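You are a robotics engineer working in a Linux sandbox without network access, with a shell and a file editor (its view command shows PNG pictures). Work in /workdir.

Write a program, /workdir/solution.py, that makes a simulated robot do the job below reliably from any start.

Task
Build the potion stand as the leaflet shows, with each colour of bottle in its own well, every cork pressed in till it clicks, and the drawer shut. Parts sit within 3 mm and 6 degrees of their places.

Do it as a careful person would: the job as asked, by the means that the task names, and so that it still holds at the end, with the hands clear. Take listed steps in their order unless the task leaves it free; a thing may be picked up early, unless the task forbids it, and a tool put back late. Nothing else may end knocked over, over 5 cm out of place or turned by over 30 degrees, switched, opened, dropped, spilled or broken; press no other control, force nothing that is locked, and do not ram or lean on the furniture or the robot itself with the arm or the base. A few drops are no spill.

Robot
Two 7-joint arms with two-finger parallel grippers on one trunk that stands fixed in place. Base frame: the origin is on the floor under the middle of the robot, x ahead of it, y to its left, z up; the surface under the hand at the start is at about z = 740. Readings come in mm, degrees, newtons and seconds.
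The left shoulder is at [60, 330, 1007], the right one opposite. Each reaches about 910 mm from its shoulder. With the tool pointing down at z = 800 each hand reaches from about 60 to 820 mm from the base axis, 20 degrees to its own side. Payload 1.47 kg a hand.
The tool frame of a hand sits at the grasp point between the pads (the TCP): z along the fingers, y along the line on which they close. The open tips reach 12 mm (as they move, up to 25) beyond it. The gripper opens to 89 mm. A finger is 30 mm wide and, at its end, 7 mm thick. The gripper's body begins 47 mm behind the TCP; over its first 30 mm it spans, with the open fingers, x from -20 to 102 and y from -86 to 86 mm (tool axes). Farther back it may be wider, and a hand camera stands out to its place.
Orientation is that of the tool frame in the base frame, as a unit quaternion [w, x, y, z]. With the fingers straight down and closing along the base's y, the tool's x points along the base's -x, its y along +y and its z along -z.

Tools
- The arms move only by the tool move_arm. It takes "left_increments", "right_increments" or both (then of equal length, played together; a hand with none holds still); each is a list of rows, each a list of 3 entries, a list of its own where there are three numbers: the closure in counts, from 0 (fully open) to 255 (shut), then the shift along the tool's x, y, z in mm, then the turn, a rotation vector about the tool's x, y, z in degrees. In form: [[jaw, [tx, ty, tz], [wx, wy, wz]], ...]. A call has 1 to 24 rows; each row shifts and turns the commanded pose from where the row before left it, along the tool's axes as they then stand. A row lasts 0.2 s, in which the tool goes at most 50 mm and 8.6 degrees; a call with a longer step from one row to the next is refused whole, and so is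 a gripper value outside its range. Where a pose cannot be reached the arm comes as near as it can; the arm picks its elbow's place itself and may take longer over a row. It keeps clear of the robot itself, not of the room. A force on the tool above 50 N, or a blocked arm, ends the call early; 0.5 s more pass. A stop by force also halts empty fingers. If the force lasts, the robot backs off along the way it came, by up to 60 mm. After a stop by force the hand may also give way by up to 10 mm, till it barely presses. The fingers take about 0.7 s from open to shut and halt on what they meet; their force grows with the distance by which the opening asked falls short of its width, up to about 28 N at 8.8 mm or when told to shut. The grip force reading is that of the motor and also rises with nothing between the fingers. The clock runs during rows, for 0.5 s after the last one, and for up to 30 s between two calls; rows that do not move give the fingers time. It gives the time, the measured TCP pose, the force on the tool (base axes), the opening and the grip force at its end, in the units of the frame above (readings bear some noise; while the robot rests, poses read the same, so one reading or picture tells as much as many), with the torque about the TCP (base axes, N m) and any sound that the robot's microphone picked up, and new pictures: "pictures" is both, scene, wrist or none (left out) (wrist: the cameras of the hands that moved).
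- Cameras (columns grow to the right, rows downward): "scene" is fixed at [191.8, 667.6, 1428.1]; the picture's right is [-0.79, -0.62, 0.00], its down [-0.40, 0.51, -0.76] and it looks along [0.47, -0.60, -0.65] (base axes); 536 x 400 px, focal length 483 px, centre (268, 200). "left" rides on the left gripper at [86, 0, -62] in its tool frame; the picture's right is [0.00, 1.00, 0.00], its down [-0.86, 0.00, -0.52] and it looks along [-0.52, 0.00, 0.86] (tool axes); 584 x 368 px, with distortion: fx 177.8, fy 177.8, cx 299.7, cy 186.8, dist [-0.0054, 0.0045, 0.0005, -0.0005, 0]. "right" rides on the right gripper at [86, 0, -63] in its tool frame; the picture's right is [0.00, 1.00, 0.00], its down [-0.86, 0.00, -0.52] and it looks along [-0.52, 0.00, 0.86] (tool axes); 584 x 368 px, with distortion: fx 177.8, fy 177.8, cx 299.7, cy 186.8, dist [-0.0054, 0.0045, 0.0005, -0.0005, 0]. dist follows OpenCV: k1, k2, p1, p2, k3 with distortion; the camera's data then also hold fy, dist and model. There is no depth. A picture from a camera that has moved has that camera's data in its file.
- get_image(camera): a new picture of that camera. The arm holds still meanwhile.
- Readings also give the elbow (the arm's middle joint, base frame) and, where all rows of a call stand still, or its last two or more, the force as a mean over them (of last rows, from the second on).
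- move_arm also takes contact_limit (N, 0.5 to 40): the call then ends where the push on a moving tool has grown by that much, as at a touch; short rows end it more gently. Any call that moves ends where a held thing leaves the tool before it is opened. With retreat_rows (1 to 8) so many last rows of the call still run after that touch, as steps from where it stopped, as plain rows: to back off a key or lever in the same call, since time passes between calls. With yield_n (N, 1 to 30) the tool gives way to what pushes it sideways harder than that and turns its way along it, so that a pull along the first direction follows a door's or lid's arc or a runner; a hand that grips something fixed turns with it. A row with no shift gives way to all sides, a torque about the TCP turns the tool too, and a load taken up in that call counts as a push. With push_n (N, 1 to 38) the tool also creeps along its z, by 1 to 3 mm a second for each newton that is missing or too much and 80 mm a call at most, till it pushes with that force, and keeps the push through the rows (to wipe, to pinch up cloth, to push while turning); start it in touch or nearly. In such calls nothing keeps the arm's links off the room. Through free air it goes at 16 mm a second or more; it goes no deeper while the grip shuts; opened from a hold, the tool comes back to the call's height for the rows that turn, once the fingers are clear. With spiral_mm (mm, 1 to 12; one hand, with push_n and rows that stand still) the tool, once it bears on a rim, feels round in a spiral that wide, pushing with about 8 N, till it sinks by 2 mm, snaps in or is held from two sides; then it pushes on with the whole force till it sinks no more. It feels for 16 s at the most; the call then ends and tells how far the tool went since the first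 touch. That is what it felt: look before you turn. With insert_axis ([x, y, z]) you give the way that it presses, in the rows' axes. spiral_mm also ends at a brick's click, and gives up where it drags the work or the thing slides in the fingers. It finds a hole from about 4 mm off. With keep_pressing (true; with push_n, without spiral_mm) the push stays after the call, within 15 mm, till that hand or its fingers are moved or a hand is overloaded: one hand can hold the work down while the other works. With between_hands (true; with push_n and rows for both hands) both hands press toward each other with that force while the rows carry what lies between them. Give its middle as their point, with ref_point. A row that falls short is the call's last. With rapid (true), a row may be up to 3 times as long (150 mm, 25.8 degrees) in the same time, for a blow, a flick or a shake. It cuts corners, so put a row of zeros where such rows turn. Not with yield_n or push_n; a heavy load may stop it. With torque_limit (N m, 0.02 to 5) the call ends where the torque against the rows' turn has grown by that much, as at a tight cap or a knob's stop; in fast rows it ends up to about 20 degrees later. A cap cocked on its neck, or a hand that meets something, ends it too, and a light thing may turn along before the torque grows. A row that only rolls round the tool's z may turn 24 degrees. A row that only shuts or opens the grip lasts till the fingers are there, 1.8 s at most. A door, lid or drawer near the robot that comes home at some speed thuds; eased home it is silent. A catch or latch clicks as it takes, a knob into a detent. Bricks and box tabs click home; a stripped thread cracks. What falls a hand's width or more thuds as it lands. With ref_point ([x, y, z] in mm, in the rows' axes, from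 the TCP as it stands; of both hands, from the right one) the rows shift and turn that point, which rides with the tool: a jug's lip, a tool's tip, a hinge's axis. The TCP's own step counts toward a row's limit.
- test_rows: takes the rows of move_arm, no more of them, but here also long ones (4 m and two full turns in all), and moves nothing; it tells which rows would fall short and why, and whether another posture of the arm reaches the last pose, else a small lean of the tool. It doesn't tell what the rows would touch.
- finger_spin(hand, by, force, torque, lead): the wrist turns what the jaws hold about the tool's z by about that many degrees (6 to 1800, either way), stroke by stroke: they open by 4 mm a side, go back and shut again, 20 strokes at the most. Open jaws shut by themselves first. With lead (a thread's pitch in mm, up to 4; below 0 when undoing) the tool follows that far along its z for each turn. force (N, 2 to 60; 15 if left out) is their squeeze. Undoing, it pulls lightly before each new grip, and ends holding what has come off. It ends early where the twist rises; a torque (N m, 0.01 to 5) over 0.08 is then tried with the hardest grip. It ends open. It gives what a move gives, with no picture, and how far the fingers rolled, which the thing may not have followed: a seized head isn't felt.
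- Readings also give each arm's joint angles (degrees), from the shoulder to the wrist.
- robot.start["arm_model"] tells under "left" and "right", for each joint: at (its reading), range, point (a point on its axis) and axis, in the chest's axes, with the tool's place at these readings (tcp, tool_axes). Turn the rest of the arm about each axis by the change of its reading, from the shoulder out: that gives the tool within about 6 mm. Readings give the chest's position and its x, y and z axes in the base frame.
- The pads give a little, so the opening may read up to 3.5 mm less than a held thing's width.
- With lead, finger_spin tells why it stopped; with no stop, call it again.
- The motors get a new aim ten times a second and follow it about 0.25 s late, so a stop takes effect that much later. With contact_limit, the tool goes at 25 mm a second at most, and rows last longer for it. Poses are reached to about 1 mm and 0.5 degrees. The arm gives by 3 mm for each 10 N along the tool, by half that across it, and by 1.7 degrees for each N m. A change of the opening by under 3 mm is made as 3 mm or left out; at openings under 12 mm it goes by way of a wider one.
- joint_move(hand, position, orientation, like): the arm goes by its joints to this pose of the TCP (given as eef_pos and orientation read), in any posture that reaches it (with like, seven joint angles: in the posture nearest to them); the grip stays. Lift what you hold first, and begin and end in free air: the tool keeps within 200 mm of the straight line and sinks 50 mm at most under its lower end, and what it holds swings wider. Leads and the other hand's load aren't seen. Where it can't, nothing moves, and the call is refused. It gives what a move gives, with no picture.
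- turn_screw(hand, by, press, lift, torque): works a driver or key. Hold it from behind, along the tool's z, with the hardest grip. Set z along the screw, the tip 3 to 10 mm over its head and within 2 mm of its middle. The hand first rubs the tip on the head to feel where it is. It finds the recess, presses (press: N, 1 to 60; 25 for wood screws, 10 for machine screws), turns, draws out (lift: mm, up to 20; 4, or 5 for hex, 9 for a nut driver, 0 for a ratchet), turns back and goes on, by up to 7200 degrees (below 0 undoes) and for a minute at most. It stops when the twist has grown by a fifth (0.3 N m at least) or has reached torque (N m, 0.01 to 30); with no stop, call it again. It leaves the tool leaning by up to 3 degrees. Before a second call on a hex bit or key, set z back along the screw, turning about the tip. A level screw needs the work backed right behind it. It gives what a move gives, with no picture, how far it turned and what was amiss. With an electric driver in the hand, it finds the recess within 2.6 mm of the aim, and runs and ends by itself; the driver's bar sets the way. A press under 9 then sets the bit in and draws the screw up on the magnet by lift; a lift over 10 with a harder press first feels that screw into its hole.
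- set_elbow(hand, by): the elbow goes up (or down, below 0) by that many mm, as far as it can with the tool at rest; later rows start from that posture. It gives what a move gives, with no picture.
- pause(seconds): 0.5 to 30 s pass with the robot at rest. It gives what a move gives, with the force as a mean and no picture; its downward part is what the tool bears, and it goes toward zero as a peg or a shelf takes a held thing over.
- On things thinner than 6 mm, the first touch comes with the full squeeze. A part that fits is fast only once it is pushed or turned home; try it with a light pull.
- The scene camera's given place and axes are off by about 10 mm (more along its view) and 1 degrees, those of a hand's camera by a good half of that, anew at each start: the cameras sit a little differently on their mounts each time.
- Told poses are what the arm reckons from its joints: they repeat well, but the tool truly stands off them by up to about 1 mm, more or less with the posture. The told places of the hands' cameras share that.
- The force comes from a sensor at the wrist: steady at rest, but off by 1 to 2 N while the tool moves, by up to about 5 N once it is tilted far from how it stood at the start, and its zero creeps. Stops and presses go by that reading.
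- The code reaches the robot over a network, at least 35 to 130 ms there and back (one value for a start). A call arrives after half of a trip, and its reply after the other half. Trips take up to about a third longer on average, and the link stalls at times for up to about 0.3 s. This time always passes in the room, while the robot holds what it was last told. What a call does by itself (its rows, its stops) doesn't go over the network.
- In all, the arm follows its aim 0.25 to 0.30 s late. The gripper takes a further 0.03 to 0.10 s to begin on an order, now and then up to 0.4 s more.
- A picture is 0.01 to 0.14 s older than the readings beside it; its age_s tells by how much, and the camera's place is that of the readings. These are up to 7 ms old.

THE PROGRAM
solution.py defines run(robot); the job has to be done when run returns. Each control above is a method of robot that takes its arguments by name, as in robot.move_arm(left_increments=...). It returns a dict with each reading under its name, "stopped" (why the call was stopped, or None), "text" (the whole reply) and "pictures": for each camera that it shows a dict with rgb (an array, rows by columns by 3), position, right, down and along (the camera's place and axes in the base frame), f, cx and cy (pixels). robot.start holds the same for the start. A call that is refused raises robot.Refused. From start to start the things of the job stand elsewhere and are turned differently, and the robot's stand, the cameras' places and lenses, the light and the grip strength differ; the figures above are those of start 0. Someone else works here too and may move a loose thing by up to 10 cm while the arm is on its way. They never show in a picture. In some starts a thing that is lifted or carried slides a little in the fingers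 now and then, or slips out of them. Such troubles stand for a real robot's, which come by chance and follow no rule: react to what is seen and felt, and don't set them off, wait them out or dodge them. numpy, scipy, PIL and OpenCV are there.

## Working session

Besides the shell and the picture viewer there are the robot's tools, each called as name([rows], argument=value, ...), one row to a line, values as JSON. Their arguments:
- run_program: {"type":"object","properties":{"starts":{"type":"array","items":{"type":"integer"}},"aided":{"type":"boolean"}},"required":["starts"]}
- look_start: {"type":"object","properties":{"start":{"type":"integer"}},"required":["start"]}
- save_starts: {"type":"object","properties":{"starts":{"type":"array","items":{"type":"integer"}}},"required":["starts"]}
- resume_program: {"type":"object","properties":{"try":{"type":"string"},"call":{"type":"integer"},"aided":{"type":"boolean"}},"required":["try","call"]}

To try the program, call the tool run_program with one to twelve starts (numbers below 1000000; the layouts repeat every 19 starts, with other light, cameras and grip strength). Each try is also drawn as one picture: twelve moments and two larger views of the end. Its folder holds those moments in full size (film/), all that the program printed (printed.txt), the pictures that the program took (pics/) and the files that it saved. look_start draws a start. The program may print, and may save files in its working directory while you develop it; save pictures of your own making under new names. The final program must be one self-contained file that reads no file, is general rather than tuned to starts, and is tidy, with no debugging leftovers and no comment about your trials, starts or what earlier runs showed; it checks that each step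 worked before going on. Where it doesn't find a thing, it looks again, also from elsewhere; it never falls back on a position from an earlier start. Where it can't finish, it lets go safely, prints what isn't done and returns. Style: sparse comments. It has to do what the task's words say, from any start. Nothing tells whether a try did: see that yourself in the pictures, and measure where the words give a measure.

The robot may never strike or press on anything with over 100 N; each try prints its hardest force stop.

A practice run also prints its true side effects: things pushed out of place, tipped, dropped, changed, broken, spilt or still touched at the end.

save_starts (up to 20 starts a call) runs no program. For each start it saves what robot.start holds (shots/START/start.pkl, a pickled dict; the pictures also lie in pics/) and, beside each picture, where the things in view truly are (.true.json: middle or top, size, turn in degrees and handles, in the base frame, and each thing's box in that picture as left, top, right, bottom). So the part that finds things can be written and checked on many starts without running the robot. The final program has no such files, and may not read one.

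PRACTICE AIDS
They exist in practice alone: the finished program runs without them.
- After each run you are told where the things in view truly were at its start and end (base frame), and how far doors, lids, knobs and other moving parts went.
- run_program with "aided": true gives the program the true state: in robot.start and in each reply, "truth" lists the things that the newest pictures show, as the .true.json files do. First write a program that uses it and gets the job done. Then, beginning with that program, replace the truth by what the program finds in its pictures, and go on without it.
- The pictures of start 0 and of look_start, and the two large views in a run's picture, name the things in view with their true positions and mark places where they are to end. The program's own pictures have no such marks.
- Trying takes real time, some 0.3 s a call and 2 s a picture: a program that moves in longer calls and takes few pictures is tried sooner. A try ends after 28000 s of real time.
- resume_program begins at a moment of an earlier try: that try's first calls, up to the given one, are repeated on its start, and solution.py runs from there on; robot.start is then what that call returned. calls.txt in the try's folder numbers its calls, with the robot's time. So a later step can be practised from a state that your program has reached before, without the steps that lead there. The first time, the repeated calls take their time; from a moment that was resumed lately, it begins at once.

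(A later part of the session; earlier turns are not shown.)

```bash
cd /workdir && ls && wc -l src/*.py && cat mk.sh && cat harness.py
```

```text
__pycache__
ba.py
cal4.pkl
cal8.pkl
dev.py
devcfg.json
dims.pkl
f1.py
f2.py
f3.py
f4.py
f5.py
harness.py
kitp.py
lib0.py
mk.sh
mont.py
off.py
pics
runs
shots
show.py
solution.py
src
start0
starts.pkl
t1.py
t10.py
t11.py
t12.py
t13.py
t14.py
t15.py
t16.py
t17.py
t18.py
t19.py
t2.py
t20.py
t3.py
t4.py
t5.py
t6.py
t7.py
t8.py
t9.py
v
x0.py
  141 src/10_kin.py
  136 src/20_shape.py
  225 src/30_view.py
  140 src/40_kit.py
  114 src/50_hand.py
  205 src/60_world.py
  168 src/70_find.py
  113 src/75_plan.py
  463 src/80_build.py
 1705 total
#!/bin/sh
cd /workdir; if [ "$1" = final ]; then cat src/*.py | grep -v '^ *log(' > solution.py; else cat src/*.py harness.py > solution.py; [ -n "$1" ] && echo "{\"try\":\"$1\",\"call\":$2}" > devcfg.json; fi; python -m py_compile solution.py


# ================= development harness (not part of the final program)
import pickle as _pk, json as _js, os as _os, time as _tm, copy as _cp, traceback as _tb
np.set_printoptions(precision=2, suppress=True, linewidth=170, legacy="1.25")
def _pack(r):
    if not isinstance(r, dict) or not r.get('pictures'): return r
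    return dict(r, pictures={k: dict(p, rgb=cv2.imencode('.png', p['rgb'])[1]) for k, p in r['pictures'].items()})
def _unpack(r):
    if not isinstance(r, dict) or not r.get('pictures'): return r
    return dict(r, pictures={k: dict(p, rgb=cv2.imdecode(p['rgb'], 1)) for k, p in r['pictures'].items()})
def _load(path):
    out = []
    with open(path + '/log.pkl', 'rb') as f:
        while True:
            try: out.append(_pk.load(f))
            except Exception: return out
class EndOfLog(BaseException): pass
class _Refused(Exception): pass
class Tape:
    """Replays a log up to a call, then goes on with the live robot, recording."""
    def __init__(s, robot=None, path=None, upto=None):
        s.robot, s.n, s.clock = robot, 0, 0
        s.Refused = robot.Refused if robot else _Refused
        s.old = _load(path) if path else []
        if upto is not None: s.old = s.old[:upto + 1]
        s.start = _unpack(s.old[0]) if s.old else robot.start
        s.f = open('log.pkl', 'wb') if robot else None
        s.put(_pack(s.start))
    def put(s, x):
        if s.f: _pk.dump(x, s.f); s.f.flush()
    def __getattr__(s, name):
        def call(**kw):
            s.n += 1
            if s.n < len(s.old):
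                nm, k0, r = s.old[s.n]
                if nm != name or k0.get('hand', k0.get('camera')) != kw.get('hand', kw.get('camera')): raise EndOfLog(f'call {s.n}: log has {nm}, program wants {name}')
                s.put((nm, k0, r)); r = _unpack(r)
            elif s.robot is None: raise EndOfLog(f'end of log at {s.n}')
            else:
                try: r = getattr(s.robot, name)(**kw)
                except s.Refused as e: r = str(e)
                s.put((name, kw, _pack(r)))
            if isinstance(r, str): raise s.Refused(r)
            s.clock = r.get('clock', s.clock)
            return r
        return call
import builtins as _bi
TAPE = None
def print(*a, **k):
    _bi.print(f'[{TAPE.n} {TAPE.clock:.0f}s]' if TAPE else '', *[round(float(x), 2) if isinstance(x, (float, np.floating)) else x for x in a], flush=True, **k)
_LOG = None
def log(*a):
    global _LOG
    f = lambda x: round(float(x), 2) if isinstance(x, (float, np.floating)) else x.round(1) if isinstance(x, np.ndarray) else x
    if TAPE and TAPE.robot:
        _LOG = _LOG or open('trace.txt', 'w')
        _bi.print(f'[{TAPE.n} {TAPE.clock:.0f}s]', *map(f, a), file=_LOG, flush=True)
    else: _bi.print(*map(f, a))
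def sound(hand):
    return [l for l in hand.text.splitlines() if not l.startswith(("left", "right", "chest", "clock", "stopped in row"))]
def tell(s):
    z = s.pose[:3, 2]
    return f"{s.hand.side[0]} tilt{np.degrees(np.arccos(min(1, -z[2]))):.0f} az{np.degrees(np.arctan2(z[1], z[0])):.0f} cam{s.pose[2, 0]:.1f} room{s.room:.1f} +{s.opening - s.grip.width:.0f}"
_run = run
def run(robot):
    global TAPE
    cfg = _js.load(open('/workdir/devcfg.json'))
    resumed = robot.start.get('clock', 0) > 0
    TAPE = Tape(robot, '/workdir/runs/' + cfg['try'] if resumed else None, cfg['call'] if resumed else None)
    if _os.path.exists('/workdir/hook.py'): exec(open('/workdir/hook.py').read(), globals())
    t = _tm.time()
    try: _run(TAPE)
    except BaseException: _bi.print(_tb.format_exc())
    print('real time', _tm.time() - t, 'cpu', _tm.process_time())
```

```bash
cd /workdir && cat src/80_build.py
```

```text
# ---------------------------------------------------------------- the job

WELLS = {"yellow": (14, 20, 78), "pink": (14, -20, 78), "green": (-28, 0, 38), "red": (-28, 36, 38),
         "blue": (-28, -36, 38)}
TINTS = {"yellow": (0.2, -1.05), "pink": (0.62, 0.3), "red": (1.0, -0.06), "green": (-0.58, -0.78),
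         "blue": (-0.27, 0.62)}
WOOD = (0.17, -0.16)
BENCH = np.r_[patch((-260, 110), (-380, 420), 30), patch((130, 200), (220, 420), 30), patch((130, 200), (-380, -220), 30)]

JOINTS = {SIDE: [(-30, 0, -7.5), (32, 0, -7.5)], LOWER_SHELF: [(0, 62, 0), (0, -62, 0)],
          UPPER_SHELF: [(0, 62, 0), (0, -62, 0)], SIGN: [(0, 62, 0), (0, -62, 0)],
          DRAWER: [(23, 58, 16), (23, -58, 16)], BOTTLE: [(0, 0, 0)], CORK: [(0, 0, -8)]}
NUDGES = (0, 0), (0, 0), (0.3, 0.3), (-0.3, -0.3), (0.3, -0.3), (-0.3, 0.3)


class Builder(World):
    def __init__(self, robot):
        super().__init__(robot)
        self.base = Thing("base", BASE)
        self.sides = [Thing(name, SIDE, (0.27, 0.4), shift(0, y, 0), [self.base], 7.5)
                      for name, y in (("left side", 62), ("right side", -62))]
        self.shelves = [Thing("three-well shelf", LOWER_SHELF, WOOD, shift(-28, 0, 33.5), self.sides, 12),
                        Thing("two-well shelf", UPPER_SHELF, WOOD, shift(14, 0, 73.5), self.sides, 12)]
        self.sign = Thing("sign", SIGN, WOOD, shift(42.5, 0, 138), self.sides, 22)
        self.drawer = Thing("drawer", DRAWER, (-0.35, -0.35), shift(-26.7, 0, 0), self.sides, 46)
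        self.bottles = [Thing(f"{colour} bottle", BOTTLE, TINTS[colour], shift(*p), [self.shelves[p[0] > 0]], 6)
                        for colour, p in WELLS.items()]
        self.corks = [Thing(f"cork of the {b.name}", CORK, (0.27, -0.31), b.seat @ shift(z=45.5), [b], 8.2)
                      for b in self.bottles]
        self.parts = [*self.sides, *self.shelves, self.sign, self.drawer, *self.bottles, *self.corks]
        self.things += [self.base, *self.parts]
        self.base.placed = self.base.done = True

    def calibrate(self):
        self.fingers, views = [], []
        for hand in self.hands:
            fingers = [finger_fit(hand, hand.picture)]
            first = View(hand.picture, hand.mount, joined(hand.own_blockers(hand.pose), self.other(hand).solid()))
            for opening in (18, 50):
                hand.open(opening)
                fingers.append(finger_fit(hand, self.robot.get_image(camera=hand.side)["pictures"][hand.side]))
            hand.open(89)
            align_camera(hand, fingers)
            self.fingers += fingers
            views.append(first)
        self.board.pose, self.board.lost = find_board(views, 740).pose, False
        homes = [(0, 0, BASE_THICKNESS), (30, 135, 7.5), (30, -135, 7.5), (-145, -260, 9), (-70, -260, 9), (80, -255, 0)]
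        for thing, home in zip(self.things[1:], homes):
            thing.pose, thing.lost = self.board.pose @ shift(*home), False

    def take_stock(self):
        views = list(self.survey(carry(self.board.pose, BENCH)))
        known = [t for t in self.things if not t.lost]
        fits = [Fit(t.shape, t.pose, [2, 2, 1, 0.3, 0.3, 0.5], views=views) for t in known]
        Problem(views + [f.views[0] for f in self.fingers], fits + self.fingers, mounts=True).solve((4, 3, 2, 1.5, 1.2))
        for t, f in zip(known, fits):
            t.pose, t.lost = f.pose, t in self.parts and f.support < 0.5
        log("stock", [round(f.support, 2) for f in fits], self.board.pose[:3, 3])
        for group in [t for t in self.parts if t.lost and t not in self.corks], self.corks:
            search = Search(self, views, carry(self.board.pose, (-30, 20, 0)), 430)
            for thing in group:
                search.find(thing)
        return views

    def target(self, thing):
        """Where a part belongs, going by the parts that take it."""
        R, p = self.base.pose[:3, :3], thing.seat[:3, 3]
        if len(thing.hosts) == 1:
            host = thing.hosts[0]
            return frame(carry(host.pose @ inv(host.seat), p), R)
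        mouth = np.array([-25, 0, 16] if thing is self.drawer else [0, 0, thing.depth])
        left, right = (carry(side.pose, p + mouth) for side in thing.hosts)
        y = unit(np.cross(R[:, 2], np.cross(left - right, R[:, 2])))
        R = np.c_[np.cross(y, R[:, 2]), y, R[:, 2]]
        return frame((left + right) / 2 - R @ mouth, R)

    def goal(self, thing):
        """The pose in which a hand lets a part go, and the way by which it comes there."""
        T = self.target(thing)
        if thing is self.drawer:
            return T @ shift(-26.5, 0, 0.9), -32 * T[:3, 0]
        return T @ shift(z=3.5 * (thing.shape is CORK)), (thing.depth + 12) * UP

    def stand(self):
        return [t for t in self.things if t.placed]

    def loose(self):
        return [t for t in self.parts if not t.placed and not t.lost]

    # -------------------------------------------------------------- looking

    def seek(self, thing):
        """Looks for a lost part: round its last place first, then all over the bench."""
        bench = carry(self.board.pose, BENCH)
        areas = [] if thing.pose is None else [(thing.pose[:3, 3], 110)]
        for centre, half in areas + [(bench.mean(0), 470)]:
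            points = patch(span(centre[0], half), span(centre[1], half), 10 + half / 16, self.board.pose[2, 3])
            points = points[points[:, 0] > bench[:, 0].min() - 30]
            views = []
            for view in self.survey(points, 2.5):
                views.append(view)
                if len(views) in (2, 4, 6) and half < 200 and Search(self, views, centre, half + 30).find(thing):
                    return
            if views and Search(self, views, centre, half + 30).find(thing):
                return
        raise Trouble(f"the {thing.name} isn't to be found")

    def confirm(self, thing, view):
        """Checks in a close view that a loose part is still there, and brings its pose up to date."""
        others = grown(self.solids([thing]), 1)
        for slack in (1, 4):
            fit = Fit(thing.shape, thing.pose, np.array([1.5 * slack, 1.5 * slack, 0.4, 0.5, 0.5, 3 * slack]))
            if slack > 1:
                fit.scatter([view], others)
            view.wobble = Unknown([0.3, 0.3, 0.3, 0.05, 0.05, 0.05])
            Problem([view], [fit], others).solve()
            log("confirm", fit.support, int(fit.seen), fit.x)
            if fit.support > 0.5 and fit.seen > 10:
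                thing.pose = fit.pose
                return
        thing.lost = True
        raise Trouble(f"the {thing.name} isn't where it was")

    def measure(self, hand=None, fresh=None):
        """Fits the stand as a whole, then part by part; with it what a hand holds, or a part just let go."""
        views = [self.look(h) for h in self.hands]
        parts, into = self.stand(), inv(self.base.pose)
        shape = compound([(t.shape, into @ t.pose) for t in parts])
        thing = hand.load if hand else fresh
        others = grown(self.solids(parts + [thing]), 0.6)
        for slack in (1, 3, 8):
            whole = Fit(shape, self.base.pose, np.array([slack, slack, 0.7, 0.2, 0.2, slack / 2]))
            if hand:
                spread = [1.5 * slack, 0.6, 1.5 * slack, 1, 3 * slack, 1]
                fit = Fit(thing.shape, thing.pose, spread, hand.pose @ shift(z=tip_reach(hand.width) - 8))
            else:
                fit = Fit(thing.shape, thing.pose, np.full(6, 1.0 * slack))
            for view in views:
                view.wobble.x = np.zeros(6)
            if slack > 1:
                whole.scatter(views, joined(others, fit.boxes()))
                fit.scatter(views, joined(others, whole.boxes()))
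            Problem(views, [whole, fit], others).solve()
            log("measure", slack, whole.support, int(whole.seen), fit.support, int(fit.seen), whole.x, fit.x)
            if whole.support > 0.55 and fit.support > 0.5:
                break
        if whole.support < 0.45:
            raise Trouble("the stand isn't where it was")
        fits = [Fit(t.shape, whole.pose @ into @ t.pose, [0.5, 0.5, 0.3, 0.5, 0.3, 0.4]) for t in parts]
        fits[0].spread = np.array([0.5, 0.5, 0.3, 0.05, 0.05, 0.3])
        Problem(views, fits + [fit], others).solve((1.5, 1.2, 1.2))
        for part, f in zip(parts, fits):
            part.pose = f.pose
        if fit.support < 0.42:
            return False
        thing.pose = fit.pose
        if hand:
            hand.grip = inv(hand.pose) @ thing.pose
        return True

    def watch(self, holder, final):
        """Brings the other hand's camera to where it best shows the held part against its seat."""
        hand, thing = self.other(holder), holder.load
        hand.open(30)
        swept = [placed(holder.boxes(holder.opening + 16, holder.opening), T) for T in (final, final @ shift(z=-45))]
        obstacles = joined(self.obstacles(), holder.solid(), *swept)
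        pose = moved(final, (self.engagement(thing) + 3) * unit(self.goal(thing)[1]))
        at = pose @ holder.grip
        fits = [Fit(t.shape, T, [3, 3, 3, 2, 2, 2]) for t, T in [(thing, at)] + [(h, h.pose) for h in thing.hosts]]
        joints = list(zip(carry(at, JOINTS[thing.shape]), fits[1:] * 2))
        others, own = self.solids([thing, *thing.hosts]), self.lens(holder, pose)
        own.blockers, blockers = holder.own_blockers(pose), placed(holder.boxes(), pose)

        def cost(T):
            lens = self.lens(hand, T)
            lens.blockers = joined(lens.blockers, blockers)
            return 4 * max(0.4, Problem([own, lens], fits, others).doubt(joints))

        best = np.inf, None, None
        if self.clearance(hand, hand.q, hand.boxes(), obstacles) > 14:
            best = cost(hand.pose), None, None
        options = self.viewpoints(hand, np.mean([p for p, _ in joints], 0), obstacles, 20)
        options = [(cost(T) + 0.3 + 0.6 * (1 + T[2, 2]), T) for T in options] if best[0] > 2.1 else []
        for least, T in sorted(options, key=lambda o: o[0]):
            q = self.reachable(hand, T, 20, obstacles) if least < best[0] - 0.1 else None
            if q is not None and least + hand.chain.strain(q)[0] / 3 < best[0] and self.route(hand, T, q):
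                best = least + hand.chain.strain(q)[0] / 3, T, q
        log("watch", best[0], best[2])
        if best[1] is not None:
            self.travel(hand, *best[1:], may_park=False)

    # -------------------------------------------------------------- planning

    def engagement(self, thing):
        """How far the hand carries a part into its seat."""
        return np.linalg.norm(self.goal(thing)[1]) - 12 - 3.5 * (thing.shape is CORK)

    def around_seat(self, thing, ignore=()):
        return self.obstacles([thing, *ignore, *thing.hosts[:thing.shape is CORK]])

    def plan(self, thing, start=None, ignore=()):
        start = thing.pose if start is None else start
        return Transfer(self.hands, thing.shape, start, *self.goal(thing), self.obstacles([thing, *ignore]),
                        self.around_seat(thing, ignore))

    def free_places(self, thing):
        """Poses in which a part can be set down on the mat, away from the rest; the nearest first."""
        porch = box((-150, 75), span(0, 95), (0, 50), self.base.pose)
        solids = joined(self.solids([thing]), porch)
        radius = np.ptp(corners(thing.shape.boxes), axis=0).max() / 2
        P = carry(self.board.pose, patch((-170, 60), span(0, 320), 20))
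        room = point_gaps(P + 3 * UP, solids).min(1) - radius
        cost = np.linalg.norm(P - carry(self.base.pose, (-120, 0, 0)), axis=1) + np.linalg.norm(P - thing.pose[:3, 3], axis=1) / 2
        chosen = []
        for i in np.argsort(cost - 6 * np.minimum(room, 35)):
            if room[i] > 3 and len(chosen) < 6 and all(np.linalg.norm(P[i] - p) > 70 for p in chosen):
                chosen.append(P[i])
        rest = resting(thing)[0]
        if thing.shape is CORK and thing.pose[2, 2] < -0.7:
            rest = shift(z=13.5) @ spin("y", 125)
        return [[frame(p + 0.5 * UP) @ spin("z", a) @ rest for a in range(0, 360, 360 if thing.shape is BOTTLE else 45)]
                for p in chosen]

    def detour(self, thing):
        """A transfer to a place from which the part can be seated; None if there is none."""
        obstacles = self.obstacles([thing])
        for poses in self.free_places(thing):
            options = []
            for pose in poses:
                there = Transfer(self.hands, thing.shape, thing.pose, pose, 30 * UP, obstacles, obstacles, False)
                if there.pick:
                    options.append((there.cost + min(20, self.plan(thing, pose).cost), there))
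            if options:
                return min(options, key=lambda o: o[0])[1]
        return None

    def shut_in(self):
        """A loose part near the stand that no hand could take once the stand is built, if there is one."""
        built = joined(*[placed(t.shape.boxes, self.base.pose @ t.seat) for t in self.parts if t.shape is not CORK])
        for thing in self.loose():
            if thing.shape in ROUND and np.linalg.norm(thing.pose[:3, 3] - self.base.pose[:3, 3]) < 170:
                obstacles = joined(self.obstacles(self.loose()), built)
                if not any(s.q is not None for hand, grip in product(self.hands, GRIPS[thing.shape]) for s in
                           stances(hand, grip, thing.shape, thing.pose, 26 * UP, obstacles, (16, 9), (0, 1))[:3]):
                    yield thing

    def in_the_way(self, thing):
        """Loose parts that lie on the way to a part's seat."""
        goal, way = self.goal(thing)
        path = joined(*[placed(thing.shape.boxes, moved(goal, way * t)) for t in (0, 0.5, 1)])
        return [t for t in self.loose() if t is not thing and box_gap(t.boxes(), path) < 4]

    # -------------------------------------------------------------- handling

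    def pick(self, thing, stance):
        hand, grip = stance.hand, stance.grip
        hold, nominal = inv(thing.pose) @ stance.pose, inv(thing.pose) @ stance.at @ grip.pose
        log("pick", thing.name, tell(stance))
        hand.open(stance.opening)
        self.make_room(hand, stance.q)
        self.travel(hand, stance.off, stance.q[1])
        self.confirm(thing, self.look(hand))
        goal = thing.pose @ hold
        if box_gap(placed(hand.boxes(stance.opening, grip.width), goal), stance.obstacles) < -0.5:
            raise Trouble(f"the {thing.name} lies otherwise than was thought")
        hand.go(goal @ shift(z=-32))
        if not hand.line(goal, contact_limit=6) and gap(hand.pose, goal)[0] > 4:
            hand.line(goal @ shift(z=-45))
            thing.lost = True
            raise Trouble(f"the fingers met something at the {thing.name}")
        hand.open(0)
        log("closed", hand.opening, grip.width, untwist(inv(goal) @ hand.pose), *sound(hand))
        if not max(grip.width - 4, 0.3 * grip.width) < hand.opening < grip.width + 2.5:
            hand.open(stance.opening + 4)
            hand.line(goal @ shift(z=-45))
            thing.lost = True
            raise Trouble(f"the fingers missed the {thing.name}")
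        slip = untwist(inv(thing.pose @ nominal) @ hand.pose) * (1, 0, 1, 0, 1, 0)
        thing.pose = hand.pose @ inv(grip.pose @ twist(slip))
        hand.take(thing)
        hand.go(moved(hand.aimed, stance.way), 6)

    def release(self, stance):
        hand = stance.hand
        hand.let_go()
        hand.open(stance.opening)
        hand.go(hand.aimed @ shift(z=-45), 10)

    def set_down(self, stance):
        hand, thing = stance.hand, stance.hand.load
        log("set down", tell(stance), stance.at[:3, 3])
        goal = stance.at @ inv(hand.grip)
        self.make_room(hand, stance.q)
        self.travel(hand, moved(goal, stance.way), stance.q[2])
        hand.line(moved(goal, -3 * UP), 2.5, contact_limit=2.5)
        self.release(stance)
        thing.lost = True

    def insert(self, stance):
        """Lines the held part up by eye, then feels for its seat with light touches."""
        hand, thing = stance.hand, stance.hand.load
        log("insert", tell(stance))
        variant, out, engaged = inv(self.goal(thing)[0]) @ stance.at, unit(stance.way), self.engagement(thing)

        def final():
            return self.goal(thing)[0] @ variant @ inv(hand.grip)

        before = moved(final(), stance.way)
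        higher = self.straight(hand, stance.q[2], before, moved(before, 15 * UP), hand.boxes(), stance.obstacles, 0)
        self.make_room(hand, stance.q)
        self.travel(hand, *((before, stance.q[2]) if higher is None else (moved(before, 15 * UP), higher)))
        self.watch(hand, final())
        for _ in range(6):
            for _ in range(4):
                if not self.measure(hand):
                    raise Trouble(f"the {thing.name} isn't to be seen in the fingers")
                if box_gap(placed(hand.boxes(), final()), self.around_seat(thing)) < -1:
                    raise Trouble(f"the {thing.name} has shifted too far in the fingers")
                hover = moved(final(), (engaged + 3) * out)
                distance, angle = gap(hand.pose, hover)
                if distance < 2.5 and angle < 1.5:
                    break
                if distance > 8:
                    hand.go(moved(hover, 7 * out), 8)
                hand.line(hover, 3, contact_limit=6)
            goal = final()
            for nudge in NUDGES:
                aside = (goal @ hand.grip)[:3, :3] @ ((0, *nudge) if thing is self.drawer else (*nudge, 0))
                hand.go(moved(goal, aside + (engaged + 3) * out))
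                if hand.line(moved(goal, aside + max(engaged - 4, -1) * out), 1.2, contact_limit=4):
                    hand.line(moved(goal, aside - 1.5 * out), 2, contact_limit=7)
                log("peck", untwist(inv(goal @ hand.grip) @ thing.pose), hand.force, bool(hand.stopped), *sound(hand))
                if (hand.pose[:3, 3] - goal[:3, 3]) @ out < 2.2:
                    return
            hand.go(moved(goal, (engaged + 3) * out), 5)
        raise Trouble(f"the {thing.name} won't go in")

    def shove(self, thing, out, room):
        """Pushes a part home with the shut fingers."""
        home = self.target(thing)
        options = [s for hand, grip in product(self.hands, PUSHES[thing.shape])
                   for s in stances(hand, grip, thing.shape, home, room * out, self.around_seat(thing), [2])]
        _, stance = best_stance(sorted(options, key=lambda s: s.cost), 4)
        if stance is None:
            raise Trouble(f"no way to push the {thing.name}")
        hand = stance.hand
        log("shove", tell(stance))
        hand.open(0)
        self.make_room(hand, stance.q)
        self.travel(hand, moved(stance.pose, room * out), stance.q[2])
        if thing.shape is CORK:
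            hand.line(moved(stance.pose, -2 * out), 2, contact_limit=3)
            log("touch", hand.pose[:3, 3] - stance.pose[:3, 3], hand.force, sound(hand))
            for k in range(11):
                hand.line(moved(hand.aimed, -1.4 * out), 2)
                log("press", hand.pose[:3, 3] - stance.pose[:3, 3], hand.force, sound(hand))
                if "click" in hand.text or hand.force[2] > 33:
                    break
        else:
            hand.line(moved(stance.pose, -0.7 * out), 2, contact_limit=10)
            log("pushed", hand.pose[:3, 3] - stance.pose[:3, 3], hand.force, hand.stopped, sound(hand))
        thing.pose = home
        hand.go(moved(stance.pose, 12 * out))
        hand.go(hand.aimed @ shift(z=-35))
        hand.open(30)

    # -------------------------------------------------------------- the steps

    def move_aside(self, thing):
        detour = self.detour(thing)
        if detour:
            self.pick(thing, detour.pick)
            self.set_down(detour.put)
        return detour is not None

    def held_stance(self, hand, poses, way, obstacles):
        """The best stance for putting the held part at one of these poses, gripped as it is."""
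        tips = inv(hand.grip) @ shift(z=tip_reach(hand.width))
        options = [Stance(hand, Grip(tips, hand.width, 0, True), at, way, obstacles, (9, 4)) for at in poses]
        return best_stance(sorted([s for s in options if s.cost < np.inf], key=lambda s: s.cost))[1]

    def advance(self, thing):
        """Takes a part one stage nearer to its seat."""
        holder = next((h for h in self.hands if h.load), None)
        if holder:
            goal, way = self.goal(thing)
            put = self.held_stance(holder, alike(thing.shape, goal), way, self.around_seat(thing))
            if put is None or holder.load is not thing:
                return self.put_away(holder)
            return self.seat(thing, put)
        if thing.shape is CORK:
            self.choose_cork(thing)
        missing = [t for t in self.parts if t.lost and t.pose is not None] + [thing] * thing.lost
        if missing:
            return self.seek(missing[-1])
        hindering = self.in_the_way(thing) + (list(self.shut_in()) if thing.shape not in ROUND else [])
        if any(self.move_aside(t) for t in hindering):
            return None
        plan = self.plan(thing)
        if plan.pick:
            self.pick(thing, plan.pick)
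            return self.seat(thing, plan.put)
        near = sorted(self.loose(), key=lambda t: box_gap(t.boxes(), thing.boxes(), 100) if t is not thing else -99)
        blockers = [t for t in near[1:] if self.plan(thing, ignore=[t]).pick]
        if not any(self.move_aside(t) for t in [thing, *blockers, *near[1:3]]):
            raise Trouble(f"no grip for the {thing.name}")
        return None

    def choose_cork(self, cork):
        """Any cork fits any bottle: takes the handiest of those that lie about."""
        corks = [c for c in self.loose() if c.shape is CORK]
        if corks:
            best = min(corks, key=lambda c: self.plan(cork, c.pose, [c]).cost)
            cork.pose, cork.lost, best.pose, best.lost = best.pose, best.lost, cork.pose, cork.lost

    def put_away(self, hand):
        thing = hand.load
        poses = [T for poses in self.free_places(thing) for pose in poses for T in
                 ([pose @ spin("z", a) for a in range(0, 360, 30)] if thing.shape in ROUND else [pose])]
        stance = self.held_stance(hand, poses, 30 * UP, self.obstacles([thing]))
        if stance is None:
            raise Trouble(f"no place to set the {thing.name} down")
        self.set_down(stance)

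    def seat(self, thing, stance):
        self.insert(stance)
        self.release(stance)
        thing.pose = self.goal(thing)[0]
        if thing is self.drawer:
            self.shove(thing, -self.base.pose[:3, 0], 36)
        if thing.shape is CORK:
            self.shove(thing, UP, 14)
        if not self.measure(fresh=thing):
            thing.lost = True
            raise Trouble(f"the {thing.name} isn't in its seat")
        error = untwist(inv(self.target(thing)) @ thing.pose)
        log("sits", thing.name, error)
        if np.linalg.norm(error[:3]) > 2.5 or np.linalg.norm(error[3:5]) > 5:
            raise Trouble(f"the {thing.name} doesn't sit right")
        thing.placed = thing.done = True

    def build(self):
        self.calibrate()
        self.take_stock()
        for thing in self.parts:
            for _ in range(8):
                if not thing.done:
                    try:
                        self.advance(thing)
                    except Trouble as trouble:
                        print(trouble)
                        log("TROUBLE", trouble)
            if not thing.done and thing.shape is not CORK:
                break
        for hand in self.hands:
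            self.park(hand)
        print("not done:", [t.name for t in self.parts if not t.done])


def run(robot):
    Builder(robot).build()
```

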